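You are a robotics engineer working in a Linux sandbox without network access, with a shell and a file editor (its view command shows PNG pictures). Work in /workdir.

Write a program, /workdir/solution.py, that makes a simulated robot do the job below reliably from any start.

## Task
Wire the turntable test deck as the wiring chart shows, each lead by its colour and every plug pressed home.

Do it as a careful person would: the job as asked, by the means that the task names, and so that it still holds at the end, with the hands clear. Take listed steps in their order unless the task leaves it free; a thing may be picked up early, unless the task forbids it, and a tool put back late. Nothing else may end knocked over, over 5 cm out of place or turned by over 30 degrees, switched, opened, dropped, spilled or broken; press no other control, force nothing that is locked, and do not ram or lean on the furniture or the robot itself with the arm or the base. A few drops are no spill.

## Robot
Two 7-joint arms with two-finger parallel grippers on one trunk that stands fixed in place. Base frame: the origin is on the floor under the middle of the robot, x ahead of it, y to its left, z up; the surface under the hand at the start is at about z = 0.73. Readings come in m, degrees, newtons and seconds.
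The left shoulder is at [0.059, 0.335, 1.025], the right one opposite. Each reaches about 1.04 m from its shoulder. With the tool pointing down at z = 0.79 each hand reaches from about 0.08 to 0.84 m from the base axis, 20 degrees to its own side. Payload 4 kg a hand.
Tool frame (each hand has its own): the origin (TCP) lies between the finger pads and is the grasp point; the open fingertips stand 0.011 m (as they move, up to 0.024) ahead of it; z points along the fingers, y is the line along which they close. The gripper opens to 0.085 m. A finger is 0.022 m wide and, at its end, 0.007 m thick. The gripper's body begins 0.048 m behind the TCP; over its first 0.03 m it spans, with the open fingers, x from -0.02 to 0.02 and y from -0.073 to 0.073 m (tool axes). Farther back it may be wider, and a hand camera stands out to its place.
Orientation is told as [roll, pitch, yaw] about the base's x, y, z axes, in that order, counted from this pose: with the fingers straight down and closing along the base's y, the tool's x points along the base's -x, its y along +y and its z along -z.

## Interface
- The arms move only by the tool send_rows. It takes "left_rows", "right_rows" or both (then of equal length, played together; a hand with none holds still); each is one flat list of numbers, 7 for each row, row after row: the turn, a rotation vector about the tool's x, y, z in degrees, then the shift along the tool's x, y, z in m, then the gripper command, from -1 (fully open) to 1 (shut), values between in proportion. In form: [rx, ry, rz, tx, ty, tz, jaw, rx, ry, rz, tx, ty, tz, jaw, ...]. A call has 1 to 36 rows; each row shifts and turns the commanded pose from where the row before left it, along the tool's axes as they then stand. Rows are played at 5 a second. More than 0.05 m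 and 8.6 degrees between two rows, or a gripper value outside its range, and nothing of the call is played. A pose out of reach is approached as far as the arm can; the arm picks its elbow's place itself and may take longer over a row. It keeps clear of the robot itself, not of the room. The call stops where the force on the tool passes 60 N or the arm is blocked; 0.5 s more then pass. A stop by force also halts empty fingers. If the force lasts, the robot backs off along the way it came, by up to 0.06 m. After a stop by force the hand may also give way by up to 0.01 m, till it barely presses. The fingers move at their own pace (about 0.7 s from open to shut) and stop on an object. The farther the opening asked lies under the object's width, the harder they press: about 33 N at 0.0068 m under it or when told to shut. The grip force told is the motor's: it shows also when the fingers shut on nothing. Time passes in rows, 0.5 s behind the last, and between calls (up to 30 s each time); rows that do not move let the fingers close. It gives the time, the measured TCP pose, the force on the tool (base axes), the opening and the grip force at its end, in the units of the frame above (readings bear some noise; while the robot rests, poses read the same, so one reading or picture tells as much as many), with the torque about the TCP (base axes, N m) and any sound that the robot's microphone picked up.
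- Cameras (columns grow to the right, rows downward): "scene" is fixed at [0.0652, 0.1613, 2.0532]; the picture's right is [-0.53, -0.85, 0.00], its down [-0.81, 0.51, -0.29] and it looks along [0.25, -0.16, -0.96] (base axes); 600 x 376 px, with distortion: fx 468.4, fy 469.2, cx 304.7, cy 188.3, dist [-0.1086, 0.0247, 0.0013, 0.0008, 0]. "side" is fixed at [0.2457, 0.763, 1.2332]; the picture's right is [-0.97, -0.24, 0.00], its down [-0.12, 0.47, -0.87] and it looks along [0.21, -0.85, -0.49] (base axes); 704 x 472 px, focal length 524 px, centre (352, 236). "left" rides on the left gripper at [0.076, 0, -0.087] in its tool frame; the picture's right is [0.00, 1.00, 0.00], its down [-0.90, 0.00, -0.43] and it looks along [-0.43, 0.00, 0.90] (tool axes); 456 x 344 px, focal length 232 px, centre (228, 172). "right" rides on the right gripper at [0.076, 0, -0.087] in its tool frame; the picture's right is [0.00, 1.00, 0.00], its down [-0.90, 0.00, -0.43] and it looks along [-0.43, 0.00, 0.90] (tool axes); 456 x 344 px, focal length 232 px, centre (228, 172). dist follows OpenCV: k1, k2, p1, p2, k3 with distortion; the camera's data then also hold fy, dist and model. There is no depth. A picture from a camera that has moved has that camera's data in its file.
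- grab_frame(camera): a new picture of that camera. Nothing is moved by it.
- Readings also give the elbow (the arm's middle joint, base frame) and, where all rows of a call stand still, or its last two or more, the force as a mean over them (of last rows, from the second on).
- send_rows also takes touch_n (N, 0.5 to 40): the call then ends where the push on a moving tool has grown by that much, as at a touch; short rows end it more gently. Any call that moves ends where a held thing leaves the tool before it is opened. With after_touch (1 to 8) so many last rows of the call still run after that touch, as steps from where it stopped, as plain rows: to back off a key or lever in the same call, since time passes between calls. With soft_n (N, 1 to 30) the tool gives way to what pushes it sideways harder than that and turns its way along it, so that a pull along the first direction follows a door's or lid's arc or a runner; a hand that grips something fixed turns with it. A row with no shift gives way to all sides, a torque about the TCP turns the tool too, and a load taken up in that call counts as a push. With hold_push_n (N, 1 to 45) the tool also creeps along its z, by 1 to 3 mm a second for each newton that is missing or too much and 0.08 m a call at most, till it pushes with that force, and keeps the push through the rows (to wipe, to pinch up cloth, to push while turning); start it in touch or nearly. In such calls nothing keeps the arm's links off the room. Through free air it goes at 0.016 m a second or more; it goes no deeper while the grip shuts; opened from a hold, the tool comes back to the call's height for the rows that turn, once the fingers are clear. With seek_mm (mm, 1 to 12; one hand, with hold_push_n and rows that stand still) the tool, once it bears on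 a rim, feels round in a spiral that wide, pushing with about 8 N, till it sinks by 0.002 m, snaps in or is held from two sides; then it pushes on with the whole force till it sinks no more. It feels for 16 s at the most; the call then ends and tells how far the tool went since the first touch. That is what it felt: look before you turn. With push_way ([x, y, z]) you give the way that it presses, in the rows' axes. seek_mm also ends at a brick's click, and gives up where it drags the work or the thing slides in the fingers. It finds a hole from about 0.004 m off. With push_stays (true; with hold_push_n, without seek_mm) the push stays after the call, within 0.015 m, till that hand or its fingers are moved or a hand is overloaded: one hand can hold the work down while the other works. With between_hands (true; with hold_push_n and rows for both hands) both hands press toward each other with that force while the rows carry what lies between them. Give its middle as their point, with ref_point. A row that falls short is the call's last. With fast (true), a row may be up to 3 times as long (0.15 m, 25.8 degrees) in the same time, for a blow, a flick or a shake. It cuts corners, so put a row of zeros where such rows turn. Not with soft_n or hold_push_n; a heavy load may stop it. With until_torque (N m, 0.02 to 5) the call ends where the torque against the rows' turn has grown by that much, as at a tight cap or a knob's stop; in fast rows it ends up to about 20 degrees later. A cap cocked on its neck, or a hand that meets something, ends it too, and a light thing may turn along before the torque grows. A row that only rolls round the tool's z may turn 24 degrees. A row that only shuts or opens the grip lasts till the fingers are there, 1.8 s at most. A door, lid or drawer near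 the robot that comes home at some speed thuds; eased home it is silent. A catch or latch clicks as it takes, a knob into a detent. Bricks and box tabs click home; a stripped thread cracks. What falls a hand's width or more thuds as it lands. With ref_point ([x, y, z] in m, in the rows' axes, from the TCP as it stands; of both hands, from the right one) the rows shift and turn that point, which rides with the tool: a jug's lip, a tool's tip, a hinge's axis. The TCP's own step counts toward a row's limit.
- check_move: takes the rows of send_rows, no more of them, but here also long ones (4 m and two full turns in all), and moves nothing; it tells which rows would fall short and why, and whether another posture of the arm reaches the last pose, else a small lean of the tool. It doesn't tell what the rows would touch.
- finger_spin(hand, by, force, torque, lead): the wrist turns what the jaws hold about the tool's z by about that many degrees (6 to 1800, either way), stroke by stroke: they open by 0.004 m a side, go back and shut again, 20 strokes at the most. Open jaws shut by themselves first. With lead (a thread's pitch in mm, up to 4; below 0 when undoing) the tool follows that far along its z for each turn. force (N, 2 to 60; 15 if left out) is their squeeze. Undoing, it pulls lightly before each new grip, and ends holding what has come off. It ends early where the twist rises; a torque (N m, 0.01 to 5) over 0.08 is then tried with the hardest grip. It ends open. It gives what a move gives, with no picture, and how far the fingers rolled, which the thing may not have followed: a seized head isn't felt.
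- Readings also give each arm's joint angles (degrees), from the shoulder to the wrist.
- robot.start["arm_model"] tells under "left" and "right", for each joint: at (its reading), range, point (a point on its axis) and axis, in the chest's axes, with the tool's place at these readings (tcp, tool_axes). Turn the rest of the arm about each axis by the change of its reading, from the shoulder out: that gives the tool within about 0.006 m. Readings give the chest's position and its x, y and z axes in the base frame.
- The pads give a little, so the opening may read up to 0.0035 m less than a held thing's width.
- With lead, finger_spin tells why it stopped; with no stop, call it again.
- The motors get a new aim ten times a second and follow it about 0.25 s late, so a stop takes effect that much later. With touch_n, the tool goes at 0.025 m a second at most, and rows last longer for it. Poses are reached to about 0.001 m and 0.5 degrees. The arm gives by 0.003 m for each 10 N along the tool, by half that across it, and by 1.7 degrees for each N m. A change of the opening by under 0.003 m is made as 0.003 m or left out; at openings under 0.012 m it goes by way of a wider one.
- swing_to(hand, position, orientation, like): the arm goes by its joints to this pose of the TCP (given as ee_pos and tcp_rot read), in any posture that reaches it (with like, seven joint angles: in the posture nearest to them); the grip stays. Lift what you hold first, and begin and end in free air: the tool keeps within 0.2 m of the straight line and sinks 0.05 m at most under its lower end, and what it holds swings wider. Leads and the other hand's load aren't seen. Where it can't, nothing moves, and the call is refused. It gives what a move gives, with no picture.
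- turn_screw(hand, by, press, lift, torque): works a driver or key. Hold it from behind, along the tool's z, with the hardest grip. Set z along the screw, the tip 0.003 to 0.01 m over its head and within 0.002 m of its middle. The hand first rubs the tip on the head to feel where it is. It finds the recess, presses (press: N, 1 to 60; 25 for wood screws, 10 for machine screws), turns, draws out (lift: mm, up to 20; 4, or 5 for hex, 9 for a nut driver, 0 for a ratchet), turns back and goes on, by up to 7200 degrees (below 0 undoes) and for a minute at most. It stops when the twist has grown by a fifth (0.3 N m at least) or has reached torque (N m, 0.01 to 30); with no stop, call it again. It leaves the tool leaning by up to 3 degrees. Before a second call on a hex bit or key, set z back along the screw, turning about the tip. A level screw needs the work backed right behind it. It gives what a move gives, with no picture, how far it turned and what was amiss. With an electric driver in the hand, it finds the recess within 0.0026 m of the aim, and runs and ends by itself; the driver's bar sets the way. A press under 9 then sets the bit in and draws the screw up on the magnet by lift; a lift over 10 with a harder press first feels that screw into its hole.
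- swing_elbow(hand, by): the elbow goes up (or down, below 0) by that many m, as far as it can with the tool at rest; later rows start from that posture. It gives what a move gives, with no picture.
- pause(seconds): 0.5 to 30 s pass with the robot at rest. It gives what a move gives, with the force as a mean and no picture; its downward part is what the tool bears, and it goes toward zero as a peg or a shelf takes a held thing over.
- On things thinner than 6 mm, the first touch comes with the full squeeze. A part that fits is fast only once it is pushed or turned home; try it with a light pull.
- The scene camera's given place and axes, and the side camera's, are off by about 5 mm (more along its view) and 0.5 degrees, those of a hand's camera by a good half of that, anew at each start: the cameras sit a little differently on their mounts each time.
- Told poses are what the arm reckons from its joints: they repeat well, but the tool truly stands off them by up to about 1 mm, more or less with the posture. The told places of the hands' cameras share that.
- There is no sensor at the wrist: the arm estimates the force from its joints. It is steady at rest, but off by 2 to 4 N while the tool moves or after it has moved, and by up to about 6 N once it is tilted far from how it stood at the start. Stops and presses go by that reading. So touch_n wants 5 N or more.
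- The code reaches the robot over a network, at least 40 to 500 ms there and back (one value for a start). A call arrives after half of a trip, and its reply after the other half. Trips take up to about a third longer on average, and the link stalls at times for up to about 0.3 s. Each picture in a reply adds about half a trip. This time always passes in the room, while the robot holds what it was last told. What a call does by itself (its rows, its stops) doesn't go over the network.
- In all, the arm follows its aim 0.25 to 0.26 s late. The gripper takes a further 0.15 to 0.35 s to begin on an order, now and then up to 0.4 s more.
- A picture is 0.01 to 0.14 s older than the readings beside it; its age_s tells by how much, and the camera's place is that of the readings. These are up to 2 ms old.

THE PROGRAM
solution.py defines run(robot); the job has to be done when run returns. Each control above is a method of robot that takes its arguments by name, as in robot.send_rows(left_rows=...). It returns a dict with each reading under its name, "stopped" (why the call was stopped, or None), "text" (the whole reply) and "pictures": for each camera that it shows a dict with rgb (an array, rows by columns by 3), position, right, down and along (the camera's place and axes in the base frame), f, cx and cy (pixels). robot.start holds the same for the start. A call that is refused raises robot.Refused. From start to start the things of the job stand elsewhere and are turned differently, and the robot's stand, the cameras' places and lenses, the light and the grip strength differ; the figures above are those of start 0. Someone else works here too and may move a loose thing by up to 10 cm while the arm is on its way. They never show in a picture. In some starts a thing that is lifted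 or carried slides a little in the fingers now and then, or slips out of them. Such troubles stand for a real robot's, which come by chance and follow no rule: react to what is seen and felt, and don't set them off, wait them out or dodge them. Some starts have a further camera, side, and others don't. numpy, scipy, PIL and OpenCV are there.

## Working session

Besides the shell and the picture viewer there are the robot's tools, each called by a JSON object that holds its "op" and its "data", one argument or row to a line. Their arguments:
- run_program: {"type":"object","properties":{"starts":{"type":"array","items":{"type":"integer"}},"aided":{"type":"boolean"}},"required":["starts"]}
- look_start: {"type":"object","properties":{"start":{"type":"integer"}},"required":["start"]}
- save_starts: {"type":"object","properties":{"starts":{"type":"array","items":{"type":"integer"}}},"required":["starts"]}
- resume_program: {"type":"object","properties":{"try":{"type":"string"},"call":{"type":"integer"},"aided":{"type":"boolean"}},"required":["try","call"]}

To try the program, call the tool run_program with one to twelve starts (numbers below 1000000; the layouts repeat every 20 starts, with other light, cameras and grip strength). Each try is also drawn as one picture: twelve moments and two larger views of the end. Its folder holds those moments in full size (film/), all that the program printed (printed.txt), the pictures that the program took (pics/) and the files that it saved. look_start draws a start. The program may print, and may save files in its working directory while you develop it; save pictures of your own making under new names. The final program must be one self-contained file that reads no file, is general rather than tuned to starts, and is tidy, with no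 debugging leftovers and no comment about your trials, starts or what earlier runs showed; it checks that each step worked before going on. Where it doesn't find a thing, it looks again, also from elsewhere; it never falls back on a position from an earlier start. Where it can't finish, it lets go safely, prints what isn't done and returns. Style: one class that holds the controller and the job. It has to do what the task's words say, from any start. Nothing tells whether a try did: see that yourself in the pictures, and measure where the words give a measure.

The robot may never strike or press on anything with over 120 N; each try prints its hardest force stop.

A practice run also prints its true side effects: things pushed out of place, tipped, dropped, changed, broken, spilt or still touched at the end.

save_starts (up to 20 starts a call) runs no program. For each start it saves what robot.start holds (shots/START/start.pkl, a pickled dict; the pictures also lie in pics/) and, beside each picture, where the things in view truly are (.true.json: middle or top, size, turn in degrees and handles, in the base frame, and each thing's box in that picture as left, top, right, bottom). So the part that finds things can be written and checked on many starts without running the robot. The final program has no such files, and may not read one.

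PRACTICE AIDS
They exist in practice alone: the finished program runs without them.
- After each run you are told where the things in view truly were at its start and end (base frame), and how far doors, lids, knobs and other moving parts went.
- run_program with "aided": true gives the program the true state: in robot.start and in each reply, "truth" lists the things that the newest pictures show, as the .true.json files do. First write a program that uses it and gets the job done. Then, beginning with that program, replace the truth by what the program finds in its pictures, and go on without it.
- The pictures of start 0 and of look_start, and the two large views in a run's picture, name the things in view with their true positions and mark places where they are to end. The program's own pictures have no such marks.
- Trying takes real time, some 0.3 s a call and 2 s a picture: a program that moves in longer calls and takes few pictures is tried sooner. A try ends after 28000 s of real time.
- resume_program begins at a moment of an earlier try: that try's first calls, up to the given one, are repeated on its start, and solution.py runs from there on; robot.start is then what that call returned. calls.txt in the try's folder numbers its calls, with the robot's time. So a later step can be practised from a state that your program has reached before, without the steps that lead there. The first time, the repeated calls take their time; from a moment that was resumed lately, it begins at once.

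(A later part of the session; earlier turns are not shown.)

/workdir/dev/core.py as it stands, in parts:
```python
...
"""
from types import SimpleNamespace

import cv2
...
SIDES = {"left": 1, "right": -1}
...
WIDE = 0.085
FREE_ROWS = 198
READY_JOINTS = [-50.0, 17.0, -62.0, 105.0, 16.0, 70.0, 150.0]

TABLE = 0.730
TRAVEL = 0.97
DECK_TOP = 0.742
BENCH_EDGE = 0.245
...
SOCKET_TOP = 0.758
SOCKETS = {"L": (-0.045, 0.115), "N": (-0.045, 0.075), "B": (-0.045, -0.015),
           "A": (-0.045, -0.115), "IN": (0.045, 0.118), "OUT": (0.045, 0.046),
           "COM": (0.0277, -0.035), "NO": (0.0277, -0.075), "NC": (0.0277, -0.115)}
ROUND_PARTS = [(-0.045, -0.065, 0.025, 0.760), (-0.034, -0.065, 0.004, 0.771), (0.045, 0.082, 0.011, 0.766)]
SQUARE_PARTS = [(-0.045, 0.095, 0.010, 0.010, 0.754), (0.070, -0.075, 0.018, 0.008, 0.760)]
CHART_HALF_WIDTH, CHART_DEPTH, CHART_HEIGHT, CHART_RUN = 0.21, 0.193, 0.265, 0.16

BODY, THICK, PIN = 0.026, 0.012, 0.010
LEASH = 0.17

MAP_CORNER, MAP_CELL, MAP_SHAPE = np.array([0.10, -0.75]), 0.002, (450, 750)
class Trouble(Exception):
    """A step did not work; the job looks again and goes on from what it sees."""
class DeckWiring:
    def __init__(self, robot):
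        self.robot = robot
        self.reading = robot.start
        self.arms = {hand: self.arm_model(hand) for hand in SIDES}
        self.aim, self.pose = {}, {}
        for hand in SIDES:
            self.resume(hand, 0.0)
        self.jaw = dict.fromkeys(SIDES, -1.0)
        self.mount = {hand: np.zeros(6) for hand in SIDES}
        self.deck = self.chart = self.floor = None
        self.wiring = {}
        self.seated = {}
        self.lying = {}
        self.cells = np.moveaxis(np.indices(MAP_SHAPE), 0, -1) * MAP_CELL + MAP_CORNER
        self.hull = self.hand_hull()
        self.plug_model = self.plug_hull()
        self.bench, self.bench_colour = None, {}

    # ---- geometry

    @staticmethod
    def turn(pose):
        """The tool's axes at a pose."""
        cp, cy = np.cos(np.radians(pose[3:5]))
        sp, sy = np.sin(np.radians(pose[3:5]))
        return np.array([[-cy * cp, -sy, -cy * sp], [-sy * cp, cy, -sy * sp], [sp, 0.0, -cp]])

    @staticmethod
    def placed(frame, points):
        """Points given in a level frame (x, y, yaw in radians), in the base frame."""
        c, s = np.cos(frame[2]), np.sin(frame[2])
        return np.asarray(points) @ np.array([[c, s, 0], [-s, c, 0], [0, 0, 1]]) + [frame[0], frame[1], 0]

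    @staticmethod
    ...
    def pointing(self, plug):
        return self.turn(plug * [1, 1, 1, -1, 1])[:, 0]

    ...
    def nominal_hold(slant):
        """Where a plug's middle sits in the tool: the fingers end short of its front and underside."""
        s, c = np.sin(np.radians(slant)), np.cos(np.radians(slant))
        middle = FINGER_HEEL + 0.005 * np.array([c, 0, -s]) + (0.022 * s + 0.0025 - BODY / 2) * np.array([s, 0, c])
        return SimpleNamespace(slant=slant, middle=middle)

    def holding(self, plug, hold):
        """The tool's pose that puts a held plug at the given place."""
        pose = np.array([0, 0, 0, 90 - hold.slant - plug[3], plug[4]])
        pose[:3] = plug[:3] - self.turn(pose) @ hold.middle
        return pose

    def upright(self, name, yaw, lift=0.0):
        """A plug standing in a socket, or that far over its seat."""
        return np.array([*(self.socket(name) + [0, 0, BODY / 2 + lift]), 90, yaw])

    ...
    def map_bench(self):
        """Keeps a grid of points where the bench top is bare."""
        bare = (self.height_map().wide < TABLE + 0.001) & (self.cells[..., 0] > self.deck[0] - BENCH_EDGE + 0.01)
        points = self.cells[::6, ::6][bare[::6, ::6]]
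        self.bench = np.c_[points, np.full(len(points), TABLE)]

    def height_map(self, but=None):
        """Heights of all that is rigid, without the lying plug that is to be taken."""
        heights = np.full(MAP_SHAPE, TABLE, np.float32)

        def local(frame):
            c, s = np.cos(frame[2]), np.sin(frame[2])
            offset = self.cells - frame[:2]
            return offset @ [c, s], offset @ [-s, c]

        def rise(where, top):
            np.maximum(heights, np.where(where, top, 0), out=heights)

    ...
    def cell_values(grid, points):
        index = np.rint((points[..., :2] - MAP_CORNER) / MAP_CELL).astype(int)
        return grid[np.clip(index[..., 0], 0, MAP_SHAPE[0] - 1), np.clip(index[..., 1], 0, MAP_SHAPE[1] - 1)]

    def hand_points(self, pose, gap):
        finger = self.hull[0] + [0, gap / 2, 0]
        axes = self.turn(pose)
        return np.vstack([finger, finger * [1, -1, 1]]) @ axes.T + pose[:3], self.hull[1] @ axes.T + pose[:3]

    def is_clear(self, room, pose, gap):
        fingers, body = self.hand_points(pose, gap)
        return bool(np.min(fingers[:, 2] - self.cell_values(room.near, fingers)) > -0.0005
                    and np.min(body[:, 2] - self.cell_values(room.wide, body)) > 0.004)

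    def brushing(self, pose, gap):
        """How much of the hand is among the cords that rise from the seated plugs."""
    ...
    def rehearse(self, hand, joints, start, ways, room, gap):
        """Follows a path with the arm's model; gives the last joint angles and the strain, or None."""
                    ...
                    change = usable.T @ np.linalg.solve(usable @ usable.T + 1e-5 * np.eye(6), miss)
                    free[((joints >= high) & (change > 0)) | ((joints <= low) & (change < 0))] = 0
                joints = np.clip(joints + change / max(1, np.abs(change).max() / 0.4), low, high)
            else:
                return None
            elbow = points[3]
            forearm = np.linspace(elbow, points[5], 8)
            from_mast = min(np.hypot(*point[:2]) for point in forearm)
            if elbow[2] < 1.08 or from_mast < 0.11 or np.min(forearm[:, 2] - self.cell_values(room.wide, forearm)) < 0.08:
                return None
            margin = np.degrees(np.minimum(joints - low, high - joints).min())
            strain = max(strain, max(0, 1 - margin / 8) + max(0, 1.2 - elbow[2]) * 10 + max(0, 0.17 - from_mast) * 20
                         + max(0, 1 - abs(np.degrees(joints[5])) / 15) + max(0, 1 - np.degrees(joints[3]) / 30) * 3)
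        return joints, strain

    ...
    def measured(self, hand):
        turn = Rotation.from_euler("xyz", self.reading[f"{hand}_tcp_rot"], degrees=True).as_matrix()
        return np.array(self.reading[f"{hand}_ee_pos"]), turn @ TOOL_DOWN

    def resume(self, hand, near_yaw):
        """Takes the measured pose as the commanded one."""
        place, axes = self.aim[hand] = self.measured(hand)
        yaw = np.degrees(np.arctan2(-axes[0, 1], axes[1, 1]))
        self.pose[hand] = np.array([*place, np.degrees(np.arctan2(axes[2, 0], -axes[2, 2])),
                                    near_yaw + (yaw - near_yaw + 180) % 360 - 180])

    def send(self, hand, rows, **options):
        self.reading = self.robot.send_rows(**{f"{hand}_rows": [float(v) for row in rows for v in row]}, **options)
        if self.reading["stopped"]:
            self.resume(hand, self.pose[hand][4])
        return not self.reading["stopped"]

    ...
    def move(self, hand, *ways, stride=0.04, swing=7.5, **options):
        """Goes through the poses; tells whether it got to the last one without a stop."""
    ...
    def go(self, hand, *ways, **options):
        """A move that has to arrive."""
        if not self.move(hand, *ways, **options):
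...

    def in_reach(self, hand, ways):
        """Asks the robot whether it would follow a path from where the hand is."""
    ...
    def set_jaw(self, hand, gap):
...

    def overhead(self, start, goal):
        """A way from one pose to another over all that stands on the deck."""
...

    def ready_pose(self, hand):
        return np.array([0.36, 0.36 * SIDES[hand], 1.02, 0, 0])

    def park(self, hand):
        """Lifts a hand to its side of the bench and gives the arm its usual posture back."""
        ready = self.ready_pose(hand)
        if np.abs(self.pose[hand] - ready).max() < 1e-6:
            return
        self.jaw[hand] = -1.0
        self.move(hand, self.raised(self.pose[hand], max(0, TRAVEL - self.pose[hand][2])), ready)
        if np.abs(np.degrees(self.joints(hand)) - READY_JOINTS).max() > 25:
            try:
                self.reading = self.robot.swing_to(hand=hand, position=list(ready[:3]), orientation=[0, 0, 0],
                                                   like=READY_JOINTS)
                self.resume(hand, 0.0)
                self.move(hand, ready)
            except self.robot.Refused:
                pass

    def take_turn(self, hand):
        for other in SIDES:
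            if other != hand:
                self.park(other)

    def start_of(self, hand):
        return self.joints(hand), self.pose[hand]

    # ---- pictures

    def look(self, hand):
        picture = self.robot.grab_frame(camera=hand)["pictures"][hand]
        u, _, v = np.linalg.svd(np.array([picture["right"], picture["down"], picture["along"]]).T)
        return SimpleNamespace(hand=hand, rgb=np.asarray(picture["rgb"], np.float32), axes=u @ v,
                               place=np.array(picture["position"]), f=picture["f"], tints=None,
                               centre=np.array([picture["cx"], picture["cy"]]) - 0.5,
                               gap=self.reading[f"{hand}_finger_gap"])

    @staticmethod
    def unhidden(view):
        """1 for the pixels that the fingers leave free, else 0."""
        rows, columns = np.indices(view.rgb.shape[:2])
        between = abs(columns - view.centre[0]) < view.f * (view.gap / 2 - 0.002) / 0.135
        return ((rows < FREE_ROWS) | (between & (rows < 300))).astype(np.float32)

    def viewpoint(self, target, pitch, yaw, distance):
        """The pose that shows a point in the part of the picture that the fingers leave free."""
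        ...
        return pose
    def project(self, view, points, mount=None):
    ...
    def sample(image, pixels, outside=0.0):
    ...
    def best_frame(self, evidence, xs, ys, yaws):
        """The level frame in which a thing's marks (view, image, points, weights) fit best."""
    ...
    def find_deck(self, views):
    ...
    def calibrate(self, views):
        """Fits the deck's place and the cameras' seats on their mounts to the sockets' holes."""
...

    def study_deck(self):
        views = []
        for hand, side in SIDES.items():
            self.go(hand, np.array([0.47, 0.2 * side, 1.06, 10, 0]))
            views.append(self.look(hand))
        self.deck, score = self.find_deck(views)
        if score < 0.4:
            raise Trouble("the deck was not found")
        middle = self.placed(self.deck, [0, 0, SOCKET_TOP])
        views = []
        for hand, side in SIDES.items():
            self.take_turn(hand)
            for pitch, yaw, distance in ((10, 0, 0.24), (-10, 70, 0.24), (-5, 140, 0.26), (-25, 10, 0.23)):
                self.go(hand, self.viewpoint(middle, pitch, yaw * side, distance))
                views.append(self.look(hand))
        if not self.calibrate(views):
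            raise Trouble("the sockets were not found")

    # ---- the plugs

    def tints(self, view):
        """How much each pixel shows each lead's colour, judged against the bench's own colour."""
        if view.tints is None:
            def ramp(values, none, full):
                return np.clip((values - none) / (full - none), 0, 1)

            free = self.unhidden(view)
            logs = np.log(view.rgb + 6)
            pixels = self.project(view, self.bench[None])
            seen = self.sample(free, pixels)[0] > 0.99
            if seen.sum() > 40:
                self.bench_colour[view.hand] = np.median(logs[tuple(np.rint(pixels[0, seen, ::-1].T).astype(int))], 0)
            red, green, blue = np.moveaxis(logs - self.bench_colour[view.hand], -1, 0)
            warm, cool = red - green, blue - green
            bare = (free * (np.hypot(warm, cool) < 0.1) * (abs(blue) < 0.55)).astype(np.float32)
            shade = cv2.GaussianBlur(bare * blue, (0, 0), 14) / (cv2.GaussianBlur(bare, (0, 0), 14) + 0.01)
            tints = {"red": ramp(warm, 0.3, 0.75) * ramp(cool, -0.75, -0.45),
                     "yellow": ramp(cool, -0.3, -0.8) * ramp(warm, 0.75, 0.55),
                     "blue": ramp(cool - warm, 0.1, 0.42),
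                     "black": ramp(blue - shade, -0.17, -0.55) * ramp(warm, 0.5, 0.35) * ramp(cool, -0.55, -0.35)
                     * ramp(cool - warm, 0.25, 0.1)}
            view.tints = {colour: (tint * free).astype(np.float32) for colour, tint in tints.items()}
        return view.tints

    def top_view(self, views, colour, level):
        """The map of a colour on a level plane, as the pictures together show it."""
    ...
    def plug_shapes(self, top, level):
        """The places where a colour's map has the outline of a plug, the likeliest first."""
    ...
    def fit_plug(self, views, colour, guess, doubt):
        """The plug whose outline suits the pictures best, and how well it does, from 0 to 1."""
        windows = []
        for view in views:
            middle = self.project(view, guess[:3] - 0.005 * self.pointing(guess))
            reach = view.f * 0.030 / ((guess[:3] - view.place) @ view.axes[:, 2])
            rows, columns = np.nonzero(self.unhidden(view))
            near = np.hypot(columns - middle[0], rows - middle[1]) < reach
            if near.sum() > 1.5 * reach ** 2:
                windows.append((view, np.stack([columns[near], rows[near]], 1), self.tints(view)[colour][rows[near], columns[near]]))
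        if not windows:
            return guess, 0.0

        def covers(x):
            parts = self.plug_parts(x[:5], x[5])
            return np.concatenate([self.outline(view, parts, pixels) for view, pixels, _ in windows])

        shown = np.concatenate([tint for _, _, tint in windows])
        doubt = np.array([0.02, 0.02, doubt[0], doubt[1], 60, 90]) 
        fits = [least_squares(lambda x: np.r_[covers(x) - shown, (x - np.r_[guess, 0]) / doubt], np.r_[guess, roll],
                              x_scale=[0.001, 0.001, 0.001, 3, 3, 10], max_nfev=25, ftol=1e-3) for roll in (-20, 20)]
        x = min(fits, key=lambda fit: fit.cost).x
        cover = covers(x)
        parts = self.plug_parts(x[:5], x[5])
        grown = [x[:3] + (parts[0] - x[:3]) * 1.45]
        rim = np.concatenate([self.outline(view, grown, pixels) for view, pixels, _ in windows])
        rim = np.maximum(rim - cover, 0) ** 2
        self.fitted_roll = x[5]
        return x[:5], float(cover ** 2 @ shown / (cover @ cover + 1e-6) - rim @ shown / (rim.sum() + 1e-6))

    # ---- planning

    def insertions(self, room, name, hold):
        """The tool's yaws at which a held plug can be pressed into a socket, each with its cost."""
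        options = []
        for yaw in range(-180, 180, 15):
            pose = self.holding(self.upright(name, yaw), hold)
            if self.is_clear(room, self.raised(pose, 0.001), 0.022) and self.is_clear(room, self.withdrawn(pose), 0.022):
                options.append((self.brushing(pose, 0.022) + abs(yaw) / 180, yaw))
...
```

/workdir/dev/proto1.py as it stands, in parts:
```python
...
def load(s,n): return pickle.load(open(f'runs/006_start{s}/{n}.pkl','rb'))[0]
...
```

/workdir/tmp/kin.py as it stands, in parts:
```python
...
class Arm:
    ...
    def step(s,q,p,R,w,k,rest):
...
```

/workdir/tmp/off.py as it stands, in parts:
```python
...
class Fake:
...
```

View /workdir/tmp/a.png

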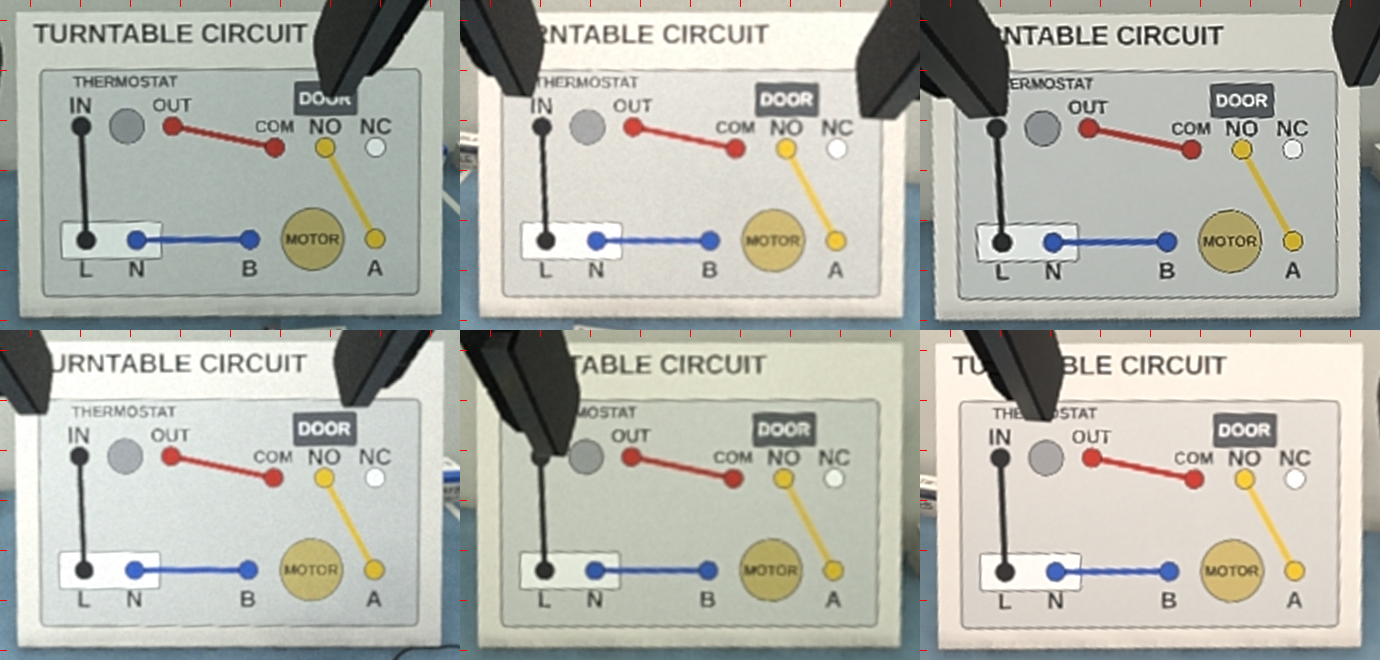

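```bash
cd /workdir; cp dev/core.py dev/core_v1.py; python - <<'E'
s=open('dev/core.py').read()
def cut(a,b): 
    global s
    i=s.index(a);j=s.index(b,i) if b else len(s)
    return i,j
def rep(a,b,new):
    global s
    i,j=cut(a,b); s=s[:i]+new+s[j:]
def sub(a,b):
    global s
    assert s.count(a)==1,(a,s.count(a))
    s=s.replace(a,b)

sub("from types import SimpleNamespace\n","from collections import Counter\nfrom itertools import combinations\nfrom types import SimpleNamespace\n")
sub("READY_JOINTS = [-50.0, 17.0, -62.0, 105.0, 16.0, 70.0, 150.0]\n",'''PARKED = {"left": np.array([0.19, 0.59, 1.03, 0, 63]), "right": np.array([0.19, -0.59, 1.03, 0, -63])}
PARKED_JOINTS = {"left": [13.0, 17.0, -62.0, 105.0, 16.0, 70.0, 150.0],
                 "right": [-113.0, 17.0, -62.0, 105.0, 16.0, 70.0, 150.0]}
''')
sub("BODY, THICK, PIN = 0.026, 0.012, 0.010\nLEASH = 0.17\n",'''CHART_SCALE, CHART_MIDDLE = 1.25, 0.136

COLOURS = ("red", "yellow", "blue", "black")
BODY, THICK, PIN = 0.026, 0.012, 0.010
TRAIL, TOUCHDOWN = 0.18, 0.29
SLANTS = (52, 45, 58, 64, 39)
''')
sub("0.265, 0.16\n\nCHART_SCALE","0.265, 0.16\nCHART_SCALE")
rep("        self.deck = self.chart = self.floor = None","        self.cells =",'''        self.deck = self.chart = None
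        self.wiring = {}
        self.seated = {}
        self.lying = {}
        self.cords = {}
        self.things = np.zeros(MAP_SHAPE, bool)
        self.tried = Counter()
''')
sub('''    @staticmethod
    def steps(''','''    @staticmethod
    def wrapped(angle):
        return (angle + 180) % 360 - 180

    @staticmethod
    def steps(''')
sub("near_yaw + (yaw - near_yaw + 180) % 360 - 180])","near_yaw + self.wrapped(yaw - near_yaw)])")
sub("        heights = np.full(MAP_SHAPE, TABLE, np.float32)\n","        heights = np.where(self.things, TABLE + 0.03, TABLE).astype(np.float32)\n")
sub('''            if elbow[2] < 1.08 or from_mast < 0.11 or np.min(forearm[:, 2] - self.cell_values(room.wide, forearm)) < 0.08:
                return None
''','''            from_other = min(np.hypot(*(point - PARKED[hand][:3] * [1, -1, 1])[:2]) for point in (tcp, points[5]))
            above = np.min(forearm[:, 2] - self.cell_values(room.wide, forearm))
            if elbow[2] < 1.08 or from_mast < 0.11 or from_other < 0.2 or above < 0.08:
                return None
''')
rep("    def ready_pose","    # ---- pictures",'''    def park(self, hand):
        """Lifts a hand to its side of the bench and gives the arm its usual posture back."""
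        parked = PARKED[hand]
        if np.abs(self.pose[hand] - parked).max() < 1e-6:
            return
        risen = self.raised(self.pose[hand], max(0, TRAVEL - self.pose[hand][2]))
        if risen[2] > self.pose[hand][2] + 0.03:
            self.move(hand, risen)
        self.jaw[hand] = -1.0
        between = np.array([0.36, 0.36 * SIDES[hand], 1.03, 0, (risen[4] + parked[4]) / 2])
        if self.in_reach(hand, [between, parked]):
            self.move(hand, between, parked)
        if np.abs(np.degrees(self.joints(hand)) - PARKED_JOINTS[hand]).max() > 30:
            try:
                self.reading = self.robot.swing_to(hand=hand, position=list(parked[:3]),
                                                   orientation=[0, 0, parked[4]], like=PARKED_JOINTS[hand])
                self.resume(hand, parked[4])
                self.note("swing", hand, self.reading["stopped"])
            except self.robot.Refused as refusal:
                self.note("swing refused", hand, refusal)
                self.move(hand, between)
            self.move(hand, parked)

    def take_turn(self, hand):
        for other in SIDES:
            if other != hand:
                self.park(other)

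    def visit(self, hand, pose):
        """Takes a picture from a pose, if the hand can get there."""
        self.take_turn(hand)
        ways = self.overhead(self.pose[hand], pose)
        if not self.rehearse(hand, self.joints(hand), self.pose[hand], ways, self.height_map(), WIDE):
            return []
        if not self.in_reach(hand, ways):
            return []
        self.go(hand, *ways)
        return [self.look(hand)]

''')
rep("    def study_deck","    # ---- the plugs",'''    def study_deck(self, attempt):
        """Finds the deck and its sockets; each further attempt looks from a little elsewhere."""
        views = []
        for hand, side in SIDES.items():
            self.go(hand, np.array([0.47 - 0.04 * attempt, 0.2 * side, 1.06 + 0.03 * attempt, 10 - 4 * attempt, 0]))
            views.append(self.look(hand))
        self.deck, score = self.find_deck(views)
        if score < 0.5:
            raise Trouble("the deck was not found")
        self.map_bench()
        for view in views:
            self.tints(view)
        middle = self.placed(self.deck, [0, 0, SOCKET_TOP])
        views = []
        for hand, side in SIDES.items():
            for pitch, yaw, distance in ((10, 0, 0.24), (-10, 70, 0.24), (-5, 140, 0.26), (-25, 10, 0.23)):
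                views += self.visit(hand, self.viewpoint(middle, pitch - 6 * attempt, (yaw + 12 * attempt) * side, distance))
        if not self.calibrate(views):
            raise Trouble("the sockets were not found")

    # ---- the chart

    @staticmethod
    def on_chart(points):
        """Where points of the deck's plan are drawn on the chart's sloping face, in the chart's frame."""
        points = np.asarray(points) * CHART_SCALE
        up = (points[..., 0] + CHART_MIDDLE) / np.hypot(CHART_RUN, CHART_HEIGHT)
        return np.stack([up * CHART_RUN, points[..., 1], TABLE + up * CHART_HEIGHT], -1)

    def find_chart(self, views):
        """The chart's frame, from the parts and terminals that are printed on it."""
        points, weights = [], []
        ring = np.array([(np.cos(angle), np.sin(angle)) for angle in np.radians(range(20, 380, 45))])
        discs = [(at, 0.004, 0.011, 1) for at in SOCKETS.values()]
        discs += [(ROUND_PARTS[0][:2], 0.018, 0.031, 3), (ROUND_PARTS[2][:2], 0.009, 0.018, 2)]
        for middle, inner, outer, weight in discs:
            points += [*(middle + inner * ring), *(middle + outer * ring)]
            weights += [weight] * len(ring) + [-weight] * len(ring)
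        points, weights = self.on_chart(points), np.array(weights) / np.sum(np.maximum(weights, 0))
        evidence = []
        for view in views:
            light = np.log(cv2.GaussianBlur(view.rgb.min(2), (0, 0), 1) + 6)
            paper = cv2.morphologyEx(light, cv2.MORPH_CLOSE, np.ones((55, 55)))
            evidence.append((view, np.clip((paper - light) / 0.5, 0, 1) * self.unhidden(view), points, weights / len(views)))
        frame, _ = self.best_frame(evidence, self.deck[0] + np.arange(0.05, 0.4, 0.006),
                                   self.deck[1] + np.arange(-0.25, 0.25, 0.006), range(-32, 33, 4))
        near = np.arange(-0.014, 0.015, 0.002)
        return self.best_frame(evidence, frame[0] + near, frame[1] + near, np.degrees(frame[2]) + np.arange(-5, 5.5))

    def read_wiring(self, view):
        """For each colour, the two terminals that the chart joins with it."""
        wiring = {}
        for colour, tint in self.tints(view).items():
            tint = cv2.dilate(tint, np.ones((5, 5)))
            shown = {}
            for pair in combinations(SOCKETS, 2):
                line = self.placed(self.chart, self.on_chart(np.linspace(SOCKETS[pair[0]], SOCKETS[pair[1]], 20)))
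                along = self.sample(tint, self.project(view, line[None]))[0]
                shown[pair] = min(along[0], along[-1], along.mean())
            wiring[colour] = max(shown, key=shown.get)
            if shown[wiring[colour]] < 0.6:
                raise Trouble(f"the chart's {colour} line was not read")
        if len({name for pair in wiring.values() for name in pair}) < 2 * len(wiring):
            raise Trouble("the chart was not read")
        return wiring

    def study_chart(self, attempt):
        hand = "left" if attempt % 2 else "right"
        self.chart = None
        views = self.visit(hand, np.array([0.42 - 0.02 * attempt, self.deck[1], 1.05, -42, 0]))
        if not views:
            raise Trouble("the chart could not be looked at")
        frame, _ = self.find_chart(views)
        middle = self.placed(frame, self.on_chart([0, 0]))
        pose = self.viewpoint(middle, -45, np.degrees(frame[2]) / 2, 0.38)
        views += self.visit(hand, self.raised(pose, max(0, TRAVEL - pose[2])))
        self.chart, score = self.find_chart(views[-1:])
        self.note("chart", self.chart, score)
        if score < 0.35:
            raise Trouble("the chart was not found")
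        self.wiring = self.read_wiring(views[-1])

''')
sub('''                     "black": ramp(blue - shade, -0.17, -0.55) * ramp(warm, 0.5, 0.35) * ramp(cool, -0.55, -0.35)
                     * ramp(cool - warm, 0.25, 0.1)}
''','''                     "black": ramp(blue - shade + 0.6 * (cool - warm), -0.22, -0.62) * ramp(warm, 0.5, 0.35)
                     * ramp(cool, -0.55, -0.35) * ramp(cool - warm, 0.25, 0.1),
                     "any": np.maximum(np.hypot(warm, cool) > 0.2, blue - shade < -0.6)}
''')
sub("        for colour, tint in self.tints(view).items():\n            tint = cv2.dilate(tint, np.ones((5, 5)))","        for colour in COLOURS:\n            tint = cv2.dilate(self.tints(view)[colour], np.ones((5, 5)))")
sub("doubt[0], doubt[1], 60, 90]) ","doubt[0], doubt[1], 60, 90])")
sub("        self.fitted_roll = x[5]\n","")
rep("    # ---- planning",None,'''    def survey(self, shift=0.0):
        """Looks over the bench from above and maps the cords, the lying plugs and the other things."""
        views = []
        for hand, side in SIDES.items():
            for out, pitch in ((0.30 - 2 * shift, 10), (0.19 - 2 * shift, -10)):
                at = self.placed(self.deck, [-0.08 + shift, out * side, 1.07])
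                views += self.visit(hand, np.array([*at, pitch, 0]))
        if not views:
            raise Trouble("the bench could not be looked over")
        self.things[:], self.lying = False, {}
        fixed = self.height_map().near > TABLE + 0.001
        on_bench = ~fixed & (self.cells[..., 0] > self.deck[0] - BENCH_EDGE)
        covered = (self.top_view(views, "any", TABLE + 0.005) > 0.5) & on_bench
        covered &= cv2.dilate(fixed.astype(np.uint8), np.ones((21, 21))) == 0
        solid = cv2.morphologyEx(covered.astype(np.uint8), cv2.MORPH_OPEN, np.ones((9, 9)))
        _, labels, stats, _ = cv2.connectedComponentsWithStats(solid)
        self.things = (solid > 0) & (stats[labels, cv2.CC_STAT_AREA] * MAP_CELL ** 2 > 0.0011)
        on_bench &= cv2.dilate(self.things.astype(np.uint8), np.ones((15, 15))) == 0
        for colour in COLOURS:
            self.cords[colour] = self.top_view(views, colour, TABLE + 0.002) * on_bench
            if self.open_sockets(colour):
                self.lying[colour] = self.find_plugs(views, colour, TABLE, on_bench)
        return views

    def find_plugs(self, views, colour, floor, where):
        """The loose plugs of a colour that lie on a level, the surest first."""
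        shapes = self.plug_shapes(self.top_view(views, colour, floor + 0.008), floor + THICK / 2)
        guesses = [guess for _, guess in shapes if self.cell_values(where, guess[:3])][:5]
        fits = [self.fit_plug(views, colour, guess, (0.002, 5)) for guess in guesses]
        plugs = []
        for plug, quality in sorted(fits, key=lambda fit: -fit[1]):
            if quality > 0.5 and all(np.linalg.norm(plug[:3] - other[:3]) > 0.02 for other in plugs):
                plugs.append(plug)
        self.note("found", colour, [(np.round(plug, 3).tolist(), round(quality, 2)) for plug, quality in fits])
        return plugs[:len(self.open_sockets(colour))]

    def inspect(self, colour):
        """Looks closely at the lying plugs of a colour, from two sides, and keeps those that are plugs indeed."""
        rough, sure = self.lying[colour], []
        while rough:
            group = [plug for plug in rough if np.linalg.norm(plug[:3] - rough[0][:3]) < 0.07]
            rough = [plug for plug in rough if np.linalg.norm(plug[:3] - rough[0][:3]) >= 0.07]
            middle = np.mean(group, 0)[:3]
            hand = "left" if middle[1] > 0 else "right"
            views = []
            for aside, pitch, distance in ((0.06, 8, 0.24), (-0.06, -10, 0.24), (0, -25, 0.27), (0, 10, 0.32)):
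                if len(views) < 2:
                    views += self.visit(hand, self.viewpoint(middle + [0, aside * SIDES[hand], 0], pitch, 0, distance))
            for guess in group:
                backwards = guess + np.r_[0.006 * self.pointing(guess), -2 * guess[3], 180]
                fits = [self.fit_plug(views, colour, start, (0.004, 10)) for start in (guess, backwards)]
                plug, quality = max(fits, key=lambda fit: fit[1])
                self.note("inspect", colour, np.round(plug, 4), [round(fit[1], 2) for fit in fits], self.error(colour, plug))
                self.keep("close", colour, views)
                if quality > 0.6:
                    sure.append(plug)
        self.lying[colour] = sure
        return sure

    def locate(self, colour):
        """The loose plugs of a colour; where none is seen on the bench, looks again from elsewhere and on the deck."""
        for shift in (0.0, 0.05):
            views = self.survey(shift)
            if self.inspect(colour):
                break
        else:
            if len(self.open_sockets(colour)) == 2:
                on_deck = abs(self.height_map().near - DECK_TOP) < 0.001
                self.lying[colour] = self.find_plugs(views, colour, DECK_TOP, on_deck)
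                self.inspect(colour)
        for hand in SIDES:
            self.park(hand)
        return self.lying[colour]

    # ---- planning

    def open_sockets(self, colour):
        return [name for name in self.wiring[colour] if name not in self.seated]

    def litter(self, points, but=None):
        """How much of the bench at these points is covered by cords."""
        return sum(np.mean(self.cell_values(cords, points)) for colour, cords in self.cords.items() if colour != but)

    def strip(self, middle, along, back, forth, half_width):
        """Points over a level rectangle."""
        a, b = np.meshgrid(np.arange(-back, forth, 0.003), np.arange(-half_width, half_width, 0.003))
        return middle + a[..., None] * along + b[..., None] * np.cross([0, 0, 1], along)

    def withdrawn(self, pose, by=0.04):
        return pose - by * np.r_[self.turn(pose)[:, 2], 0, 0]

    def hovering(self, grip):
        return self.raised(self.withdrawn(grip, 0.025), 0.025)

    def turns_for(self, hand, yaw):
        """The yaw as this wrist can reach it: the left one turns to the left, the right one to the right."""
        side = SIDES[hand]
        return side * ((side * yaw + 60) % 360 - 60)

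    def landings(self, colour, source):
        """The ways to seat a lead's first plug so that the other trails on the bench, the best first."""
        room = self.height_map()
        raised = (room.near > TABLE + 0.001) & (self.cell_values(room.near, self.cells) > 0)
        for plug in self.lying.get(colour, []):
            raised &= np.linalg.norm(self.cells - plug[:2], axis=-1) > 0.025
        options = []
        for name, other in (self.wiring[colour], self.wiring[colour][::-1]):
            socket = self.socket(name)
            for way in range(-180, 180, 10):
                away = np.array([np.cos(np.radians(way)), np.sin(np.radians(way)), 0])
                rest = self.strip(socket + TRAIL * away, away, 0.05, 0.035, 0.035)
                run = self.strip(socket + TRAIL * away, away, 0, TOUCHDOWN - TRAIL + 0.04, 0.04)
                blocked = np.mean(self.cell_values(raised, rest) | (rest[..., 0] < self.deck[0] - BENCH_EDGE))
                if blocked > 0.15:
                    continue
                cost = 20 * blocked + 10 * np.mean(self.cell_values(raised, run))
                cost += 2 * np.mean(run[..., 0] < self.deck[0] - BENCH_EDGE)
                cost += 40 * self.litter(rest, colour) + 20 * self.litter(run, colour)
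                line = socket + np.outer(np.linspace(0.02, TRAIL, 30), away)
                cost += 2 * np.mean(self.cell_values(room.wide, line) > DECK_TOP + 0.013)
                cost += sum(1.5 * np.exp(-np.min(np.linalg.norm(line - self.socket(seated), axis=1)) ** 2 / 0.04 ** 2)
                            for seated in self.seated)
                cost += 2 * np.linalg.norm((socket + TOUCHDOWN * away - source)[:2])
                cost += 0.7 * (SOCKETS[name][0] < SOCKETS[other][0])
                cost += sum(2 * np.exp(-(self.wrapped(way - key[2]) / 30) ** 2) * count
                            for key, count in self.tried.items() if key[:2] == ("landing", name))
                options.append(SimpleNamespace(name=name, other=other, way=way, away=away, cost=cost))
        return sorted(options, key=lambda option: option.cost)

    def workable_landings(self, colour, source):
        """The best few landings after which the trailing plug can be taken to its socket."""
        workable, examined = [], []
        for landing in self.landings(colour, source):
            if len(workable) >= 5 or len(examined) >= 12:
                break
            if any(other.name == landing.name and abs(self.wrapped(other.way - landing.way)) < 25 for other in examined):
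                continue
            examined.append(landing)
            trailing = np.array([*(self.socket(landing.name) + TRAIL * landing.away)[:2], TABLE + 0.007, 0, landing.way + 180])
            self.seated[landing.name] = None
            route = self.plan_route(self.grips(trailing, SLANTS[:3]), [self.target(landing.other)], 30)
            del self.seated[landing.name]
            if route:
                landing.cost += route.cost / 2
                workable.append(landing)
        self.note("landings", [(each.name, each.way, round(each.cost, 2), each in workable) for each in examined])
        return workable

    @staticmethod
    def target(name):
        """A socket for a lead's second plug, which has nothing to land."""
        return SimpleNamespace(name=name, way=None, away=None, cost=0.0)

    def grips(self, plug, slants):
        """Each grip by which a hand gets to a lying plug."""
        room = self.height_map(plug)
        along = self.pointing(plug * [1, 1, 1, 0, 1])
        beside = [self.strip(plug[:3] + side * np.cross([0, 0, 0.015], along), along, 0.012, 0.016, 0.007) for side in (1, -1)]
        grips = []
        for slant in slants:
            hold = self.nominal_hold(slant)
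            for hand in SIDES:
                turned = np.r_[plug[:4], self.turns_for(hand, plug[4])]
                pose = self.grip_pose(turned, hold)
                gap = next((gap for gap in (0.028, 0.023, 0.018) if self.is_clear(room, pose, gap)), None)
                if gap is None:
                    continue
                ways = self.overhead(PARKED[hand], self.hovering(pose)) + [self.raised(pose, 0.02), pose]
                outcome = self.rehearse(hand, np.radians(PARKED_JOINTS[hand]), PARKED[hand], ways, room, gap)
                if outcome:
                    key = ("grip", hand, slant, *np.rint(plug[:2] / 0.03))
                    cost = outcome[1] + self.brushing(pose, gap) + (0.028 - gap) * 100 + abs(slant - 50) / 25
                    cost += 10 * self.litter(np.array(beside)) + 2 * self.tried[key]
                    grips.append(SimpleNamespace(hand=hand, plug=turned, hold=hold, pose=pose, gap=gap, room=room,
                                                 joints=outcome[0], cost=cost, key=key))
        return grips

    def grip_pose(self, plug, hold):
        """The tool's pose for taking a lying plug, with the fingers just off the bench."""
        pose = self.holding(plug, hold)
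        lowest = self.hand_points(pose, THICK)[0][:, 2].min()
        return self.raised(pose, max(0, TABLE + 0.001 - lowest))

    def insertions(self, room, name, hold):
        """The tool's yaws at which a held plug can be pressed into a socket, each with its cost."""
        options = []
        for yaw in range(-180, 180, 15):
            pose = self.holding(self.upright(name, yaw), hold)
            if self.is_clear(room, self.raised(pose, -0.001), 0.022) and self.is_clear(room, self.withdrawn(pose), 0.022):
                options.append((self.brushing(pose, 0.022) + abs(yaw) / 180 + self.tried["press", name, yaw], yaw))
        return options

    def carrying(self, plug, target, yaw, hold):
        """The tool's way from where a plug was taken to just over its socket.

        A first plug is lifted till the other hangs free, which is then set down and drawn towards the socket.
        """
        over = self.upright(target.name, yaw, PIN + 0.04)
        if target.away is None:
            lifted = self.raised(plug, 0.05)
            half = (lifted + over) / 2
            half[2] = max(lifted[2], over[2]) + 0.02
            plugs = [lifted, half, over]
        else:
            hang = 0.04 * np.array([np.cos(np.radians(yaw)), np.sin(np.radians(yaw)), 0])
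            start = self.socket(target.name) + TOUCHDOWN * target.away - hang
            high = np.array([*start[:2], TABLE + 0.34, 60, yaw])
            lifted = np.array([*plug[:2], high[2], 45, plug[4]])
            plugs = [self.raised(plug, 0.04), lifted, high, np.array([*start[:2], TABLE + 0.26, 70, yaw]), over]
        return [self.holding(at, hold) for at in plugs + [self.upright(target.name, yaw, PIN + 0.004)]]

    def routes(self, grips, targets):
        """Each way from one of the grips to one of the sockets, the likeliest first."""
        routes, insertions = [], {}
        for grip in grips:
            for target in targets:
                key = target.name, grip.hold.slant
                if key not in insertions:
                    insertions[key] = self.insertions(grip.room, target.name, grip.hold)
                for cost, yaw in insertions[key]:
                    yaw = self.turns_for(grip.hand, yaw)
                    across = 0 if target.way is None else abs(self.wrapped(yaw - target.way))
                    if across <= 110:
                        cost += grip.cost + target.cost + (across / 100) ** 2 + abs(yaw - grip.plug[4]) / 150
                        routes.append(SimpleNamespace(grip=grip, target=target, yaw=yaw, cost=cost))
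        return sorted(routes, key=lambda route: route.cost)

    def plan_route(self, grips, targets, tries, ask=False):
        """The cheapest route that the arm can follow; with ask, the robot has to agree."""
        best = None
        for route in self.routes(grips, targets)[:tries]:
            if best and route.cost >= best.cost:
                break
            grip = route.grip
            route.ways = self.carrying(grip.plug, route.target, route.yaw, grip.hold)
            outcome = self.rehearse(grip.hand, grip.joints, grip.pose, route.ways, grip.room, THICK)
            if outcome:
                route.cost += outcome[1]
                if (not best or route.cost < best.cost) and (not ask or self.in_reach(grip.hand, route.ways)):
                    best = route
        return best

    def plan_laying(self, grip, colour):
        """The way to a free place on the bench where a held plug can be laid down for a better grip."""
        partner = [name for name in self.wiring[colour] if name in self.seated]
        spots = []
        for x in np.arange(-0.20, 0.06, 0.02):
            for y in np.arange(-0.36, 0.37, 0.03):
                at = self.placed(self.deck, [x, y, TABLE + THICK / 2])
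                yaw, cost = 0.0, 5 * np.linalg.norm(at - grip.plug[:3])
                if partner:
                    back = self.socket(partner[0]) - at
                    yaw = np.degrees(np.arctan2(back[1], back[0]))
                    if not 0.11 < np.hypot(*back[:2]) < TRAIL + 0.01:
                        continue
                spot = np.array([*at, 0, self.turns_for(grip.hand, yaw)])
                around = self.strip(at, self.pointing(spot), 0.05, 0.03, 0.03)
                if (self.cell_values(grip.room.near, around).max() < TABLE + 0.001
                        and self.is_clear(grip.room, self.holding(spot, self.nominal_hold(SLANTS[1])), 0.04)):
                    spots.append((cost + 30 * self.litter(around, colour) + abs(spot[4] - grip.plug[4]) / 120, spot))
        for _, spot in sorted(spots, key=lambda option: option[0])[:30]:
            near = np.linalg.norm(spot[:2] - grip.plug[:2]) < 0.08
            level = max(grip.plug[2] + 0.02, TABLE + (0.04 if near else 0.11))
            plugs = [np.r_[grip.plug[:2], level, grip.plug[3:]], np.r_[spot[:2], level, spot[3:]], self.raised(spot, 0.001)]
            ways = [self.holding(plug, grip.hold) for plug in plugs]
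            if self.rehearse(grip.hand, grip.joints, grip.pose, ways, grip.room, THICK):
                return ways
        return None

    # ---- handling

    def check_grip(self, hand):
        gap = self.reading[f"{hand}_finger_gap"]
        if not THICK - 0.002 < gap < THICK + 0.0025:
            raise Trouble(f"the fingers are {gap * 1000:.1f} mm apart, so they hold no plug squarely")

    def held(self, hand, hold):
        """The grip as it is now, for planning onwards from here."""
        pose = self.pose[hand]
        plug = np.array([*(pose[:3] + self.turn(pose) @ hold.middle), 90 - hold.slant - pose[3], pose[4]])
        return SimpleNamespace(hand=hand, plug=plug, hold=hold, pose=pose, room=self.height_map(),
                               joints=self.joints(hand), cost=0.0)

    def close_on(self, hand, plug):
        """Shuts the fingers on a plug and tells how it sits in them."""
        if self.set_jaw(hand, 0) > THICK + 0.0025:
            self.set_jaw(hand, 0.021)
            self.set_jaw(hand, 0)
        self.check_grip(hand)
        place, axes = self.measured(hand)
        middle, along = axes.T @ (plug[:3] - place), axes.T @ self.pointing(plug)
        return SimpleNamespace(slant=np.degrees(np.arctan2(along[0], along[2])), middle=middle * [1, 0, 1])

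    def pick(self, grip, colour):
        """Takes a lying plug after a last look at it, and tells how it sits in the fingers."""
        hand = grip.hand
        self.tried[grip.key] += 1
        ways = self.overhead(self.pose[hand], self.hovering(grip.pose))
        if not self.in_reach(hand, ways + [grip.pose]):
            raise Trouble("the plug is out of reach")
        self.jaw[hand] = 1 - 2 * grip.gap / WIDE
        self.go(hand, *ways)
        views = [self.look(hand)]
        plug, quality = self.fit_plug(views, colour, grip.plug, (0.0001, 0.3))
        self.note("hover", np.round((plug - grip.plug) * [1e3, 1e3, 1e3, 1, 1], 1), round(quality, 2), self.error(colour, plug))
        self.keep("hover", colour, views)
        if quality < 0.6 or np.linalg.norm(plug[:3] - grip.plug[:3]) > 0.008 or abs(plug[4] - grip.plug[4]) > 15:
            raise Trouble("the plug no longer lies where it was seen")
        pose = self.grip_pose(plug, grip.hold)
        self.go(hand, self.raised(pose, 0.02), stride=0.02)
        self.move(hand, pose, stride=0.005, touch_n=8)
        if self.pose[hand][2] > pose[2] + 0.003:
            raise Trouble("the fingers met something over the plug")
        self.lying[colour] = []
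        return self.close_on(hand, plug)

    def carry(self, hand, ways):
        """Moves a held plug, and stops if its cord catches or the plug is lost."""
        for way in ways:
            self.go(hand, way, stride=0.02, swing=6)
            self.check_grip(hand)

    def lay_down(self, hand, hold, colour):
        ways = self.plan_laying(self.held(hand, hold), colour)
        if ways is None or not self.in_reach(hand, ways):
            raise Trouble("there is no place to lay the plug down")
        self.carry(hand, ways[:-1] + [self.raised(ways[-1], 0.015)])
        self.move(hand, ways[-1], stride=0.005, touch_n=7)

    def press_home(self, hand, name, hold):
        """Feels for the hole, presses the plug in and tells whether it went home."""
        along = [float(np.sin(np.radians(hold.slant))), 0.0, float(np.cos(np.radians(hold.slant)))]
        self.send(hand, [[0] * 6 + [1]] * 3, hold_push_n=30, seek_mm=5, push_way=along)
        self.resume(hand, self.pose[hand][4])
        snapped = "snap" in str(self.reading.get("heard"))
        miss = self.held(hand, hold).plug[:3] - self.upright(name, 0)[:3]
        self.note("press", name, snapped, np.round(miss * 1000, 1), round(self.pose[hand][3] + hold.slant, 1), str(self.reading["stopped"])[22:90], self.reading.get("heard"))
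        return snapped

    def insert(self, hand, hold, colour, targets):
        """Brings the held plug to the best of the sockets and presses it home."""
        route = self.plan_route([self.held(hand, hold)], targets, 60, ask=True)
        if route is None:
            raise Trouble("the socket is out of reach")
        name = route.target.name
        self.note("insert", hand, name, route.target.way, route.yaw, round(hold.slant, 1), np.round(hold.middle * 1000, 1))
        if route.target.way is not None:
            self.tried["landing", name, route.target.way] += 1
        self.carry(hand, route.ways)
        self.moment("over", hand, colour, hold)
        if self.press_home(hand, name, hold):
            self.seated[name] = SimpleNamespace(hand=hand, hold=hold, pose=self.pose[hand])
            return
        self.tried["press", name, self.wrapped(route.yaw)] += 1
        self.go(hand, route.ways[-2], stride=0.01)
        self.check_grip(hand)
        self.lay_down(hand, hold, colour)
        raise Trouble(f"the plug did not go home in {name}")

    def unplug(self, name):
        """Takes a seated plug as it was held when it went in, and draws it out."""
        seat = self.seated[name]
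        hand = seat.hand
        ways = self.overhead(self.pose[hand], self.hovering(self.withdrawn(seat.pose))) + [self.withdrawn(seat.pose)]
        if not self.in_reach(hand, ways + [seat.pose]):
            raise Trouble(f"the plug in {name} is out of reach")
        self.jaw[hand] = 1 - 2 * 0.024 / WIDE
        self.go(hand, *ways)
        self.go(hand, seat.pose, stride=0.005, touch_n=10)
        hold = self.close_on(hand, self.upright(name, seat.pose[4]))
        del self.seated[name]
        self.carry(hand, [self.raised(seat.pose, 0.005 * step) for step in range(1, 6)])
        return hold

    def let_go(self, hand):
        """Opens the fingers a little, backs away from the plug and leaves the bench."""
        if self.pose[hand][2] < 0.9:
            self.set_jaw(hand, 0.022)
            back = self.withdrawn(self.pose[hand])
            self.move(hand, back, self.hovering(back), stride=0.015)
        self.park(hand)
        self.moment("left")

    # ---- the job

    def advance(self, colour):
        """Does one thing towards wiring a lead: seats a plug, lays one better, or lands the trailing one anew."""
        plugs = self.locate(colour)
        sockets = self.open_sockets(colour)
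        if len(sockets) == 2 and not plugs:
            raise Trouble("no plug was found")
        targets = [self.target(sockets[0])] if len(sockets) == 1 else self.workable_landings(colour, plugs[0][:3])
        route = self.plan_route([grip for plug in plugs for grip in self.grips(plug, SLANTS)], targets, 150)
        if route:
            self.note("plan", colour, route.target.name, route.target.way, route.grip.hand, route.grip.hold.slant, route.grip.gap, route.yaw, round(route.cost, 2))
            hand = route.grip.hand
            self.insert(hand, self.pick(route.grip, colour), colour, targets)
            return
        grips = sorted((grip for plug in plugs for grip in self.grips(plug, (90, 105, 75, 60))), key=lambda grip: grip.cost)
        grip = next((grip for grip in grips[:6] if self.plan_laying(grip, colour)), None)
        if grip and self.tried["laying", colour] < 3:
            self.note("relay", colour, grip.hand, grip.hold.slant)
            self.tried["laying", colour] += 1
            self.lay_down(grip.hand, self.pick(grip, colour), colour)
        elif len(sockets) == 1:
            name = next(name for name in self.wiring[colour] if name in self.seated)
            hand = self.seated[name].hand
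            self.note("unplug", colour, name)
            hold = self.unplug(name)
            self.lying[colour] = []
            self.insert(hand, hold, colour, self.workable_landings(colour, self.socket(name)))
        else:
            raise Trouble("no plug can be taken")

    def next_lead(self, colours):
        """The lead that lands most freely and whose plugs will least bar the way to sockets behind them."""
        def cost(colour):
            if len(self.open_sockets(colour)) == 1:
                return -1
            if not self.lying[colour]:
                return 100
            behind = [other for each in colours if each != colour for other in self.open_sockets(each)]
            barred = sum(SOCKETS[other][0] > SOCKETS[name][0] + 0.03 and abs(SOCKETS[other][1] - SOCKETS[name][1]) < 0.035
                         for name in self.wiring[colour] for other in behind)
            landings = self.landings(colour, self.lying[colour][0][:3])
            return 4 * barred + (landings[0].cost if landings else 50)

        return min(colours, key=cost)

    def study(self, step):
        for attempt in range(3):
            try:
                return step(attempt)
            except Trouble as trouble:
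                self.note("TROUBLE", trouble)
                if attempt == 2:
                    raise trouble

    def wire(self, colour):
        for _ in range(9):
            try:
                self.advance(colour)
            except Trouble as trouble:
                self.note("TROUBLE", colour, trouble)
                print(f"{colour} lead: {trouble}")
            for hand in SIDES:
                self.let_go(hand)
            if not self.open_sockets(colour):
                return

    def work(self):
        self.study(self.study_deck)
        self.study(self.study_chart)
        self.map_bench()
        colours = list(self.wiring)
        while colours:
            self.survey()
            colour = self.next_lead(colours)
            self.wire(colour)
            colours.remove(colour)
        print("seated", list(self.seated))
''')
open('dev/core.py','w').write(s)
E
cat > dev/aid.py <<'E'

import pickle, time
np.set_printoptions(suppress=True,linewidth=250)
class Dev(DeckWiring):
    n=0
    t0=time.time()
    last_truth=None
    def note(self,*a):
        with open('log.txt','a') as f: print(f"[{self.reading['clock']:.0f} {time.time()-self.t0:.0f}]",*a,file=f)
    def __init__(self,robot):
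        grab=robot.grab_frame
        def wrapped(**k):
            r=grab(**k); self.last_truth=r.get('truth'); return r
        self.grab=wrapped
        class R:
            def __getattr__(s,n): return wrapped if n=='grab_frame' else getattr(robot,n)
        super().__init__(R())
    def true_at(self,colour,at):
        T=[t for t in (self.last_truth or []) if t['name']==colour+' plug']
        return min(T,key=lambda t:np.linalg.norm(np.array(t['centre'])-at),default=None)
    def error(self,colour,plug):
        t=self.true_at(colour,plug[:3])
        if t is None: return ''
        return f"err {np.round((plug[:3]+.005*self.pointing(plug)-t['centre'])*1e3,1)} yaw {(plug[4]-t['yaw']+45)%90-45:.0f} tilt {t['tilt']}"
    def keep(self,tag,colour,views,**more):
        self.n+=1
        V=[dict(vars(v),rgb=v.rgb.astype('u1'),tints=None) for v in views]
        if V: pickle.dump((V[0],V,dict(mount=self.mount,deck=self.deck,chart=self.chart,seated=dict(self.seated),colour=colour,bench=self.bench_colour,tool=self.measured(views[0].hand),**more),self.last_truth),open(f'v{self.n:03d}_{tag}.pkl','wb'))
    def moment(self,tag,hand=None,colour=None,hold=None):
        if tag=='over':
            v=self.look(hand);self.keep(tag,colour,[v],hold=hold)
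            self.note('inhand',self.error(colour,self.held(hand,hold).plug))
    def survey(self,*a):
        V=super().survey(*a); self.keep('survey',None,V); return V
def run(robot):
    Dev(robot).work()
E
cat > tmp/t5.py <<'E'
from off import *
from core import *
import time
DeckWiring.note=lambda s,*a: None
for deck,mount,chart,v in pickle.load(open('tmp/charts.pkl','rb')):
    w=DeckWiring(Fake());w.deck=deck;w.map_bench();t=time.time()
    w.chart,sc=w.find_chart([v])
    try: r=w.read_wiring(v)
    except Trouble as e: r=e
    print(np.round(w.chart-chart,3),round(sc,2),r,round(time.time()-t,1))
E
python tmp/t5.py; cat dev/core.py dev/aid.py > solution.py
```

```text
[-0.002  0.004  0.   ] 0.72 {'red': ('OUT', 'COM'), 'yellow': ('A', 'NO'), 'blue': ('N', 'B'), 'black': ('L', 'IN')} 0.8
[-0.006 -0.002  0.   ] 0.71 {'red': ('OUT', 'COM'), 'yellow': ('A', 'NO'), 'blue': ('N', 'B'), 'black': ('L', 'IN')} 0.7
[-0.003  0.001 -0.017] 0.66 the chart's black line was not read 0.8
[0.003 0.002 0.   ] 0.73 {'red': ('OUT', 'COM'), 'yellow': ('A', 'NO'), 'blue': ('N', 'B'), 'black': ('L', 'IN')} 0.8
[-0.01  -0.002  0.   ] 0.6 the chart's black line was not read 0.9
[ 0.001 -0.005  0.017] 0.72 {'red': ('OUT', 'COM'), 'yellow': ('A', 'NO'), 'blue': ('N', 'B'), 'black': ('L', 'IN')} 0.9
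[ 0.008 -0.001  0.   ] 0.66 {'red': ('OUT', 'COM'), 'yellow': ('A', 'NO'), 'blue': ('N', 'B'), 'black': ('L', 'IN')} 0.8
[-0.005  0.     0.   ] 0.74 {'red': ('OUT', 'COM'), 'yellow': ('A', 'NO'), 'blue': ('N', 'B'), 'black': ('L', 'IN')} 0.8
[ 0.004  0.005 -0.017] 0.72 {'red': ('OUT', 'COM'), 'yellow': ('A', 'NO'), 'blue': ('N', 'B'), 'black': ('L', 'IN')} 0.9
[-0.002  0.003  0.017] 0.72 {'red': ('OUT', 'COM'), 'yellow': ('A', 'NO'), 'blue': ('N', 'B'), 'black': ('L', 'IN')} 0.9
[ 0.001 -0.005  0.017] 0.7 {'red': ('OUT', 'COM'), 'yellow': ('A', 'NO'), 'blue': ('N', 'B'), 'black': ('L', 'IN')} 0.9
[0.    0.002 0.017] 0.71 {'red': ('OUT', 'COM'), 'yellow': ('A', 'NO'), 'blue': ('N', 'B'), 'black': ('L', 'IN')} 1.0
```

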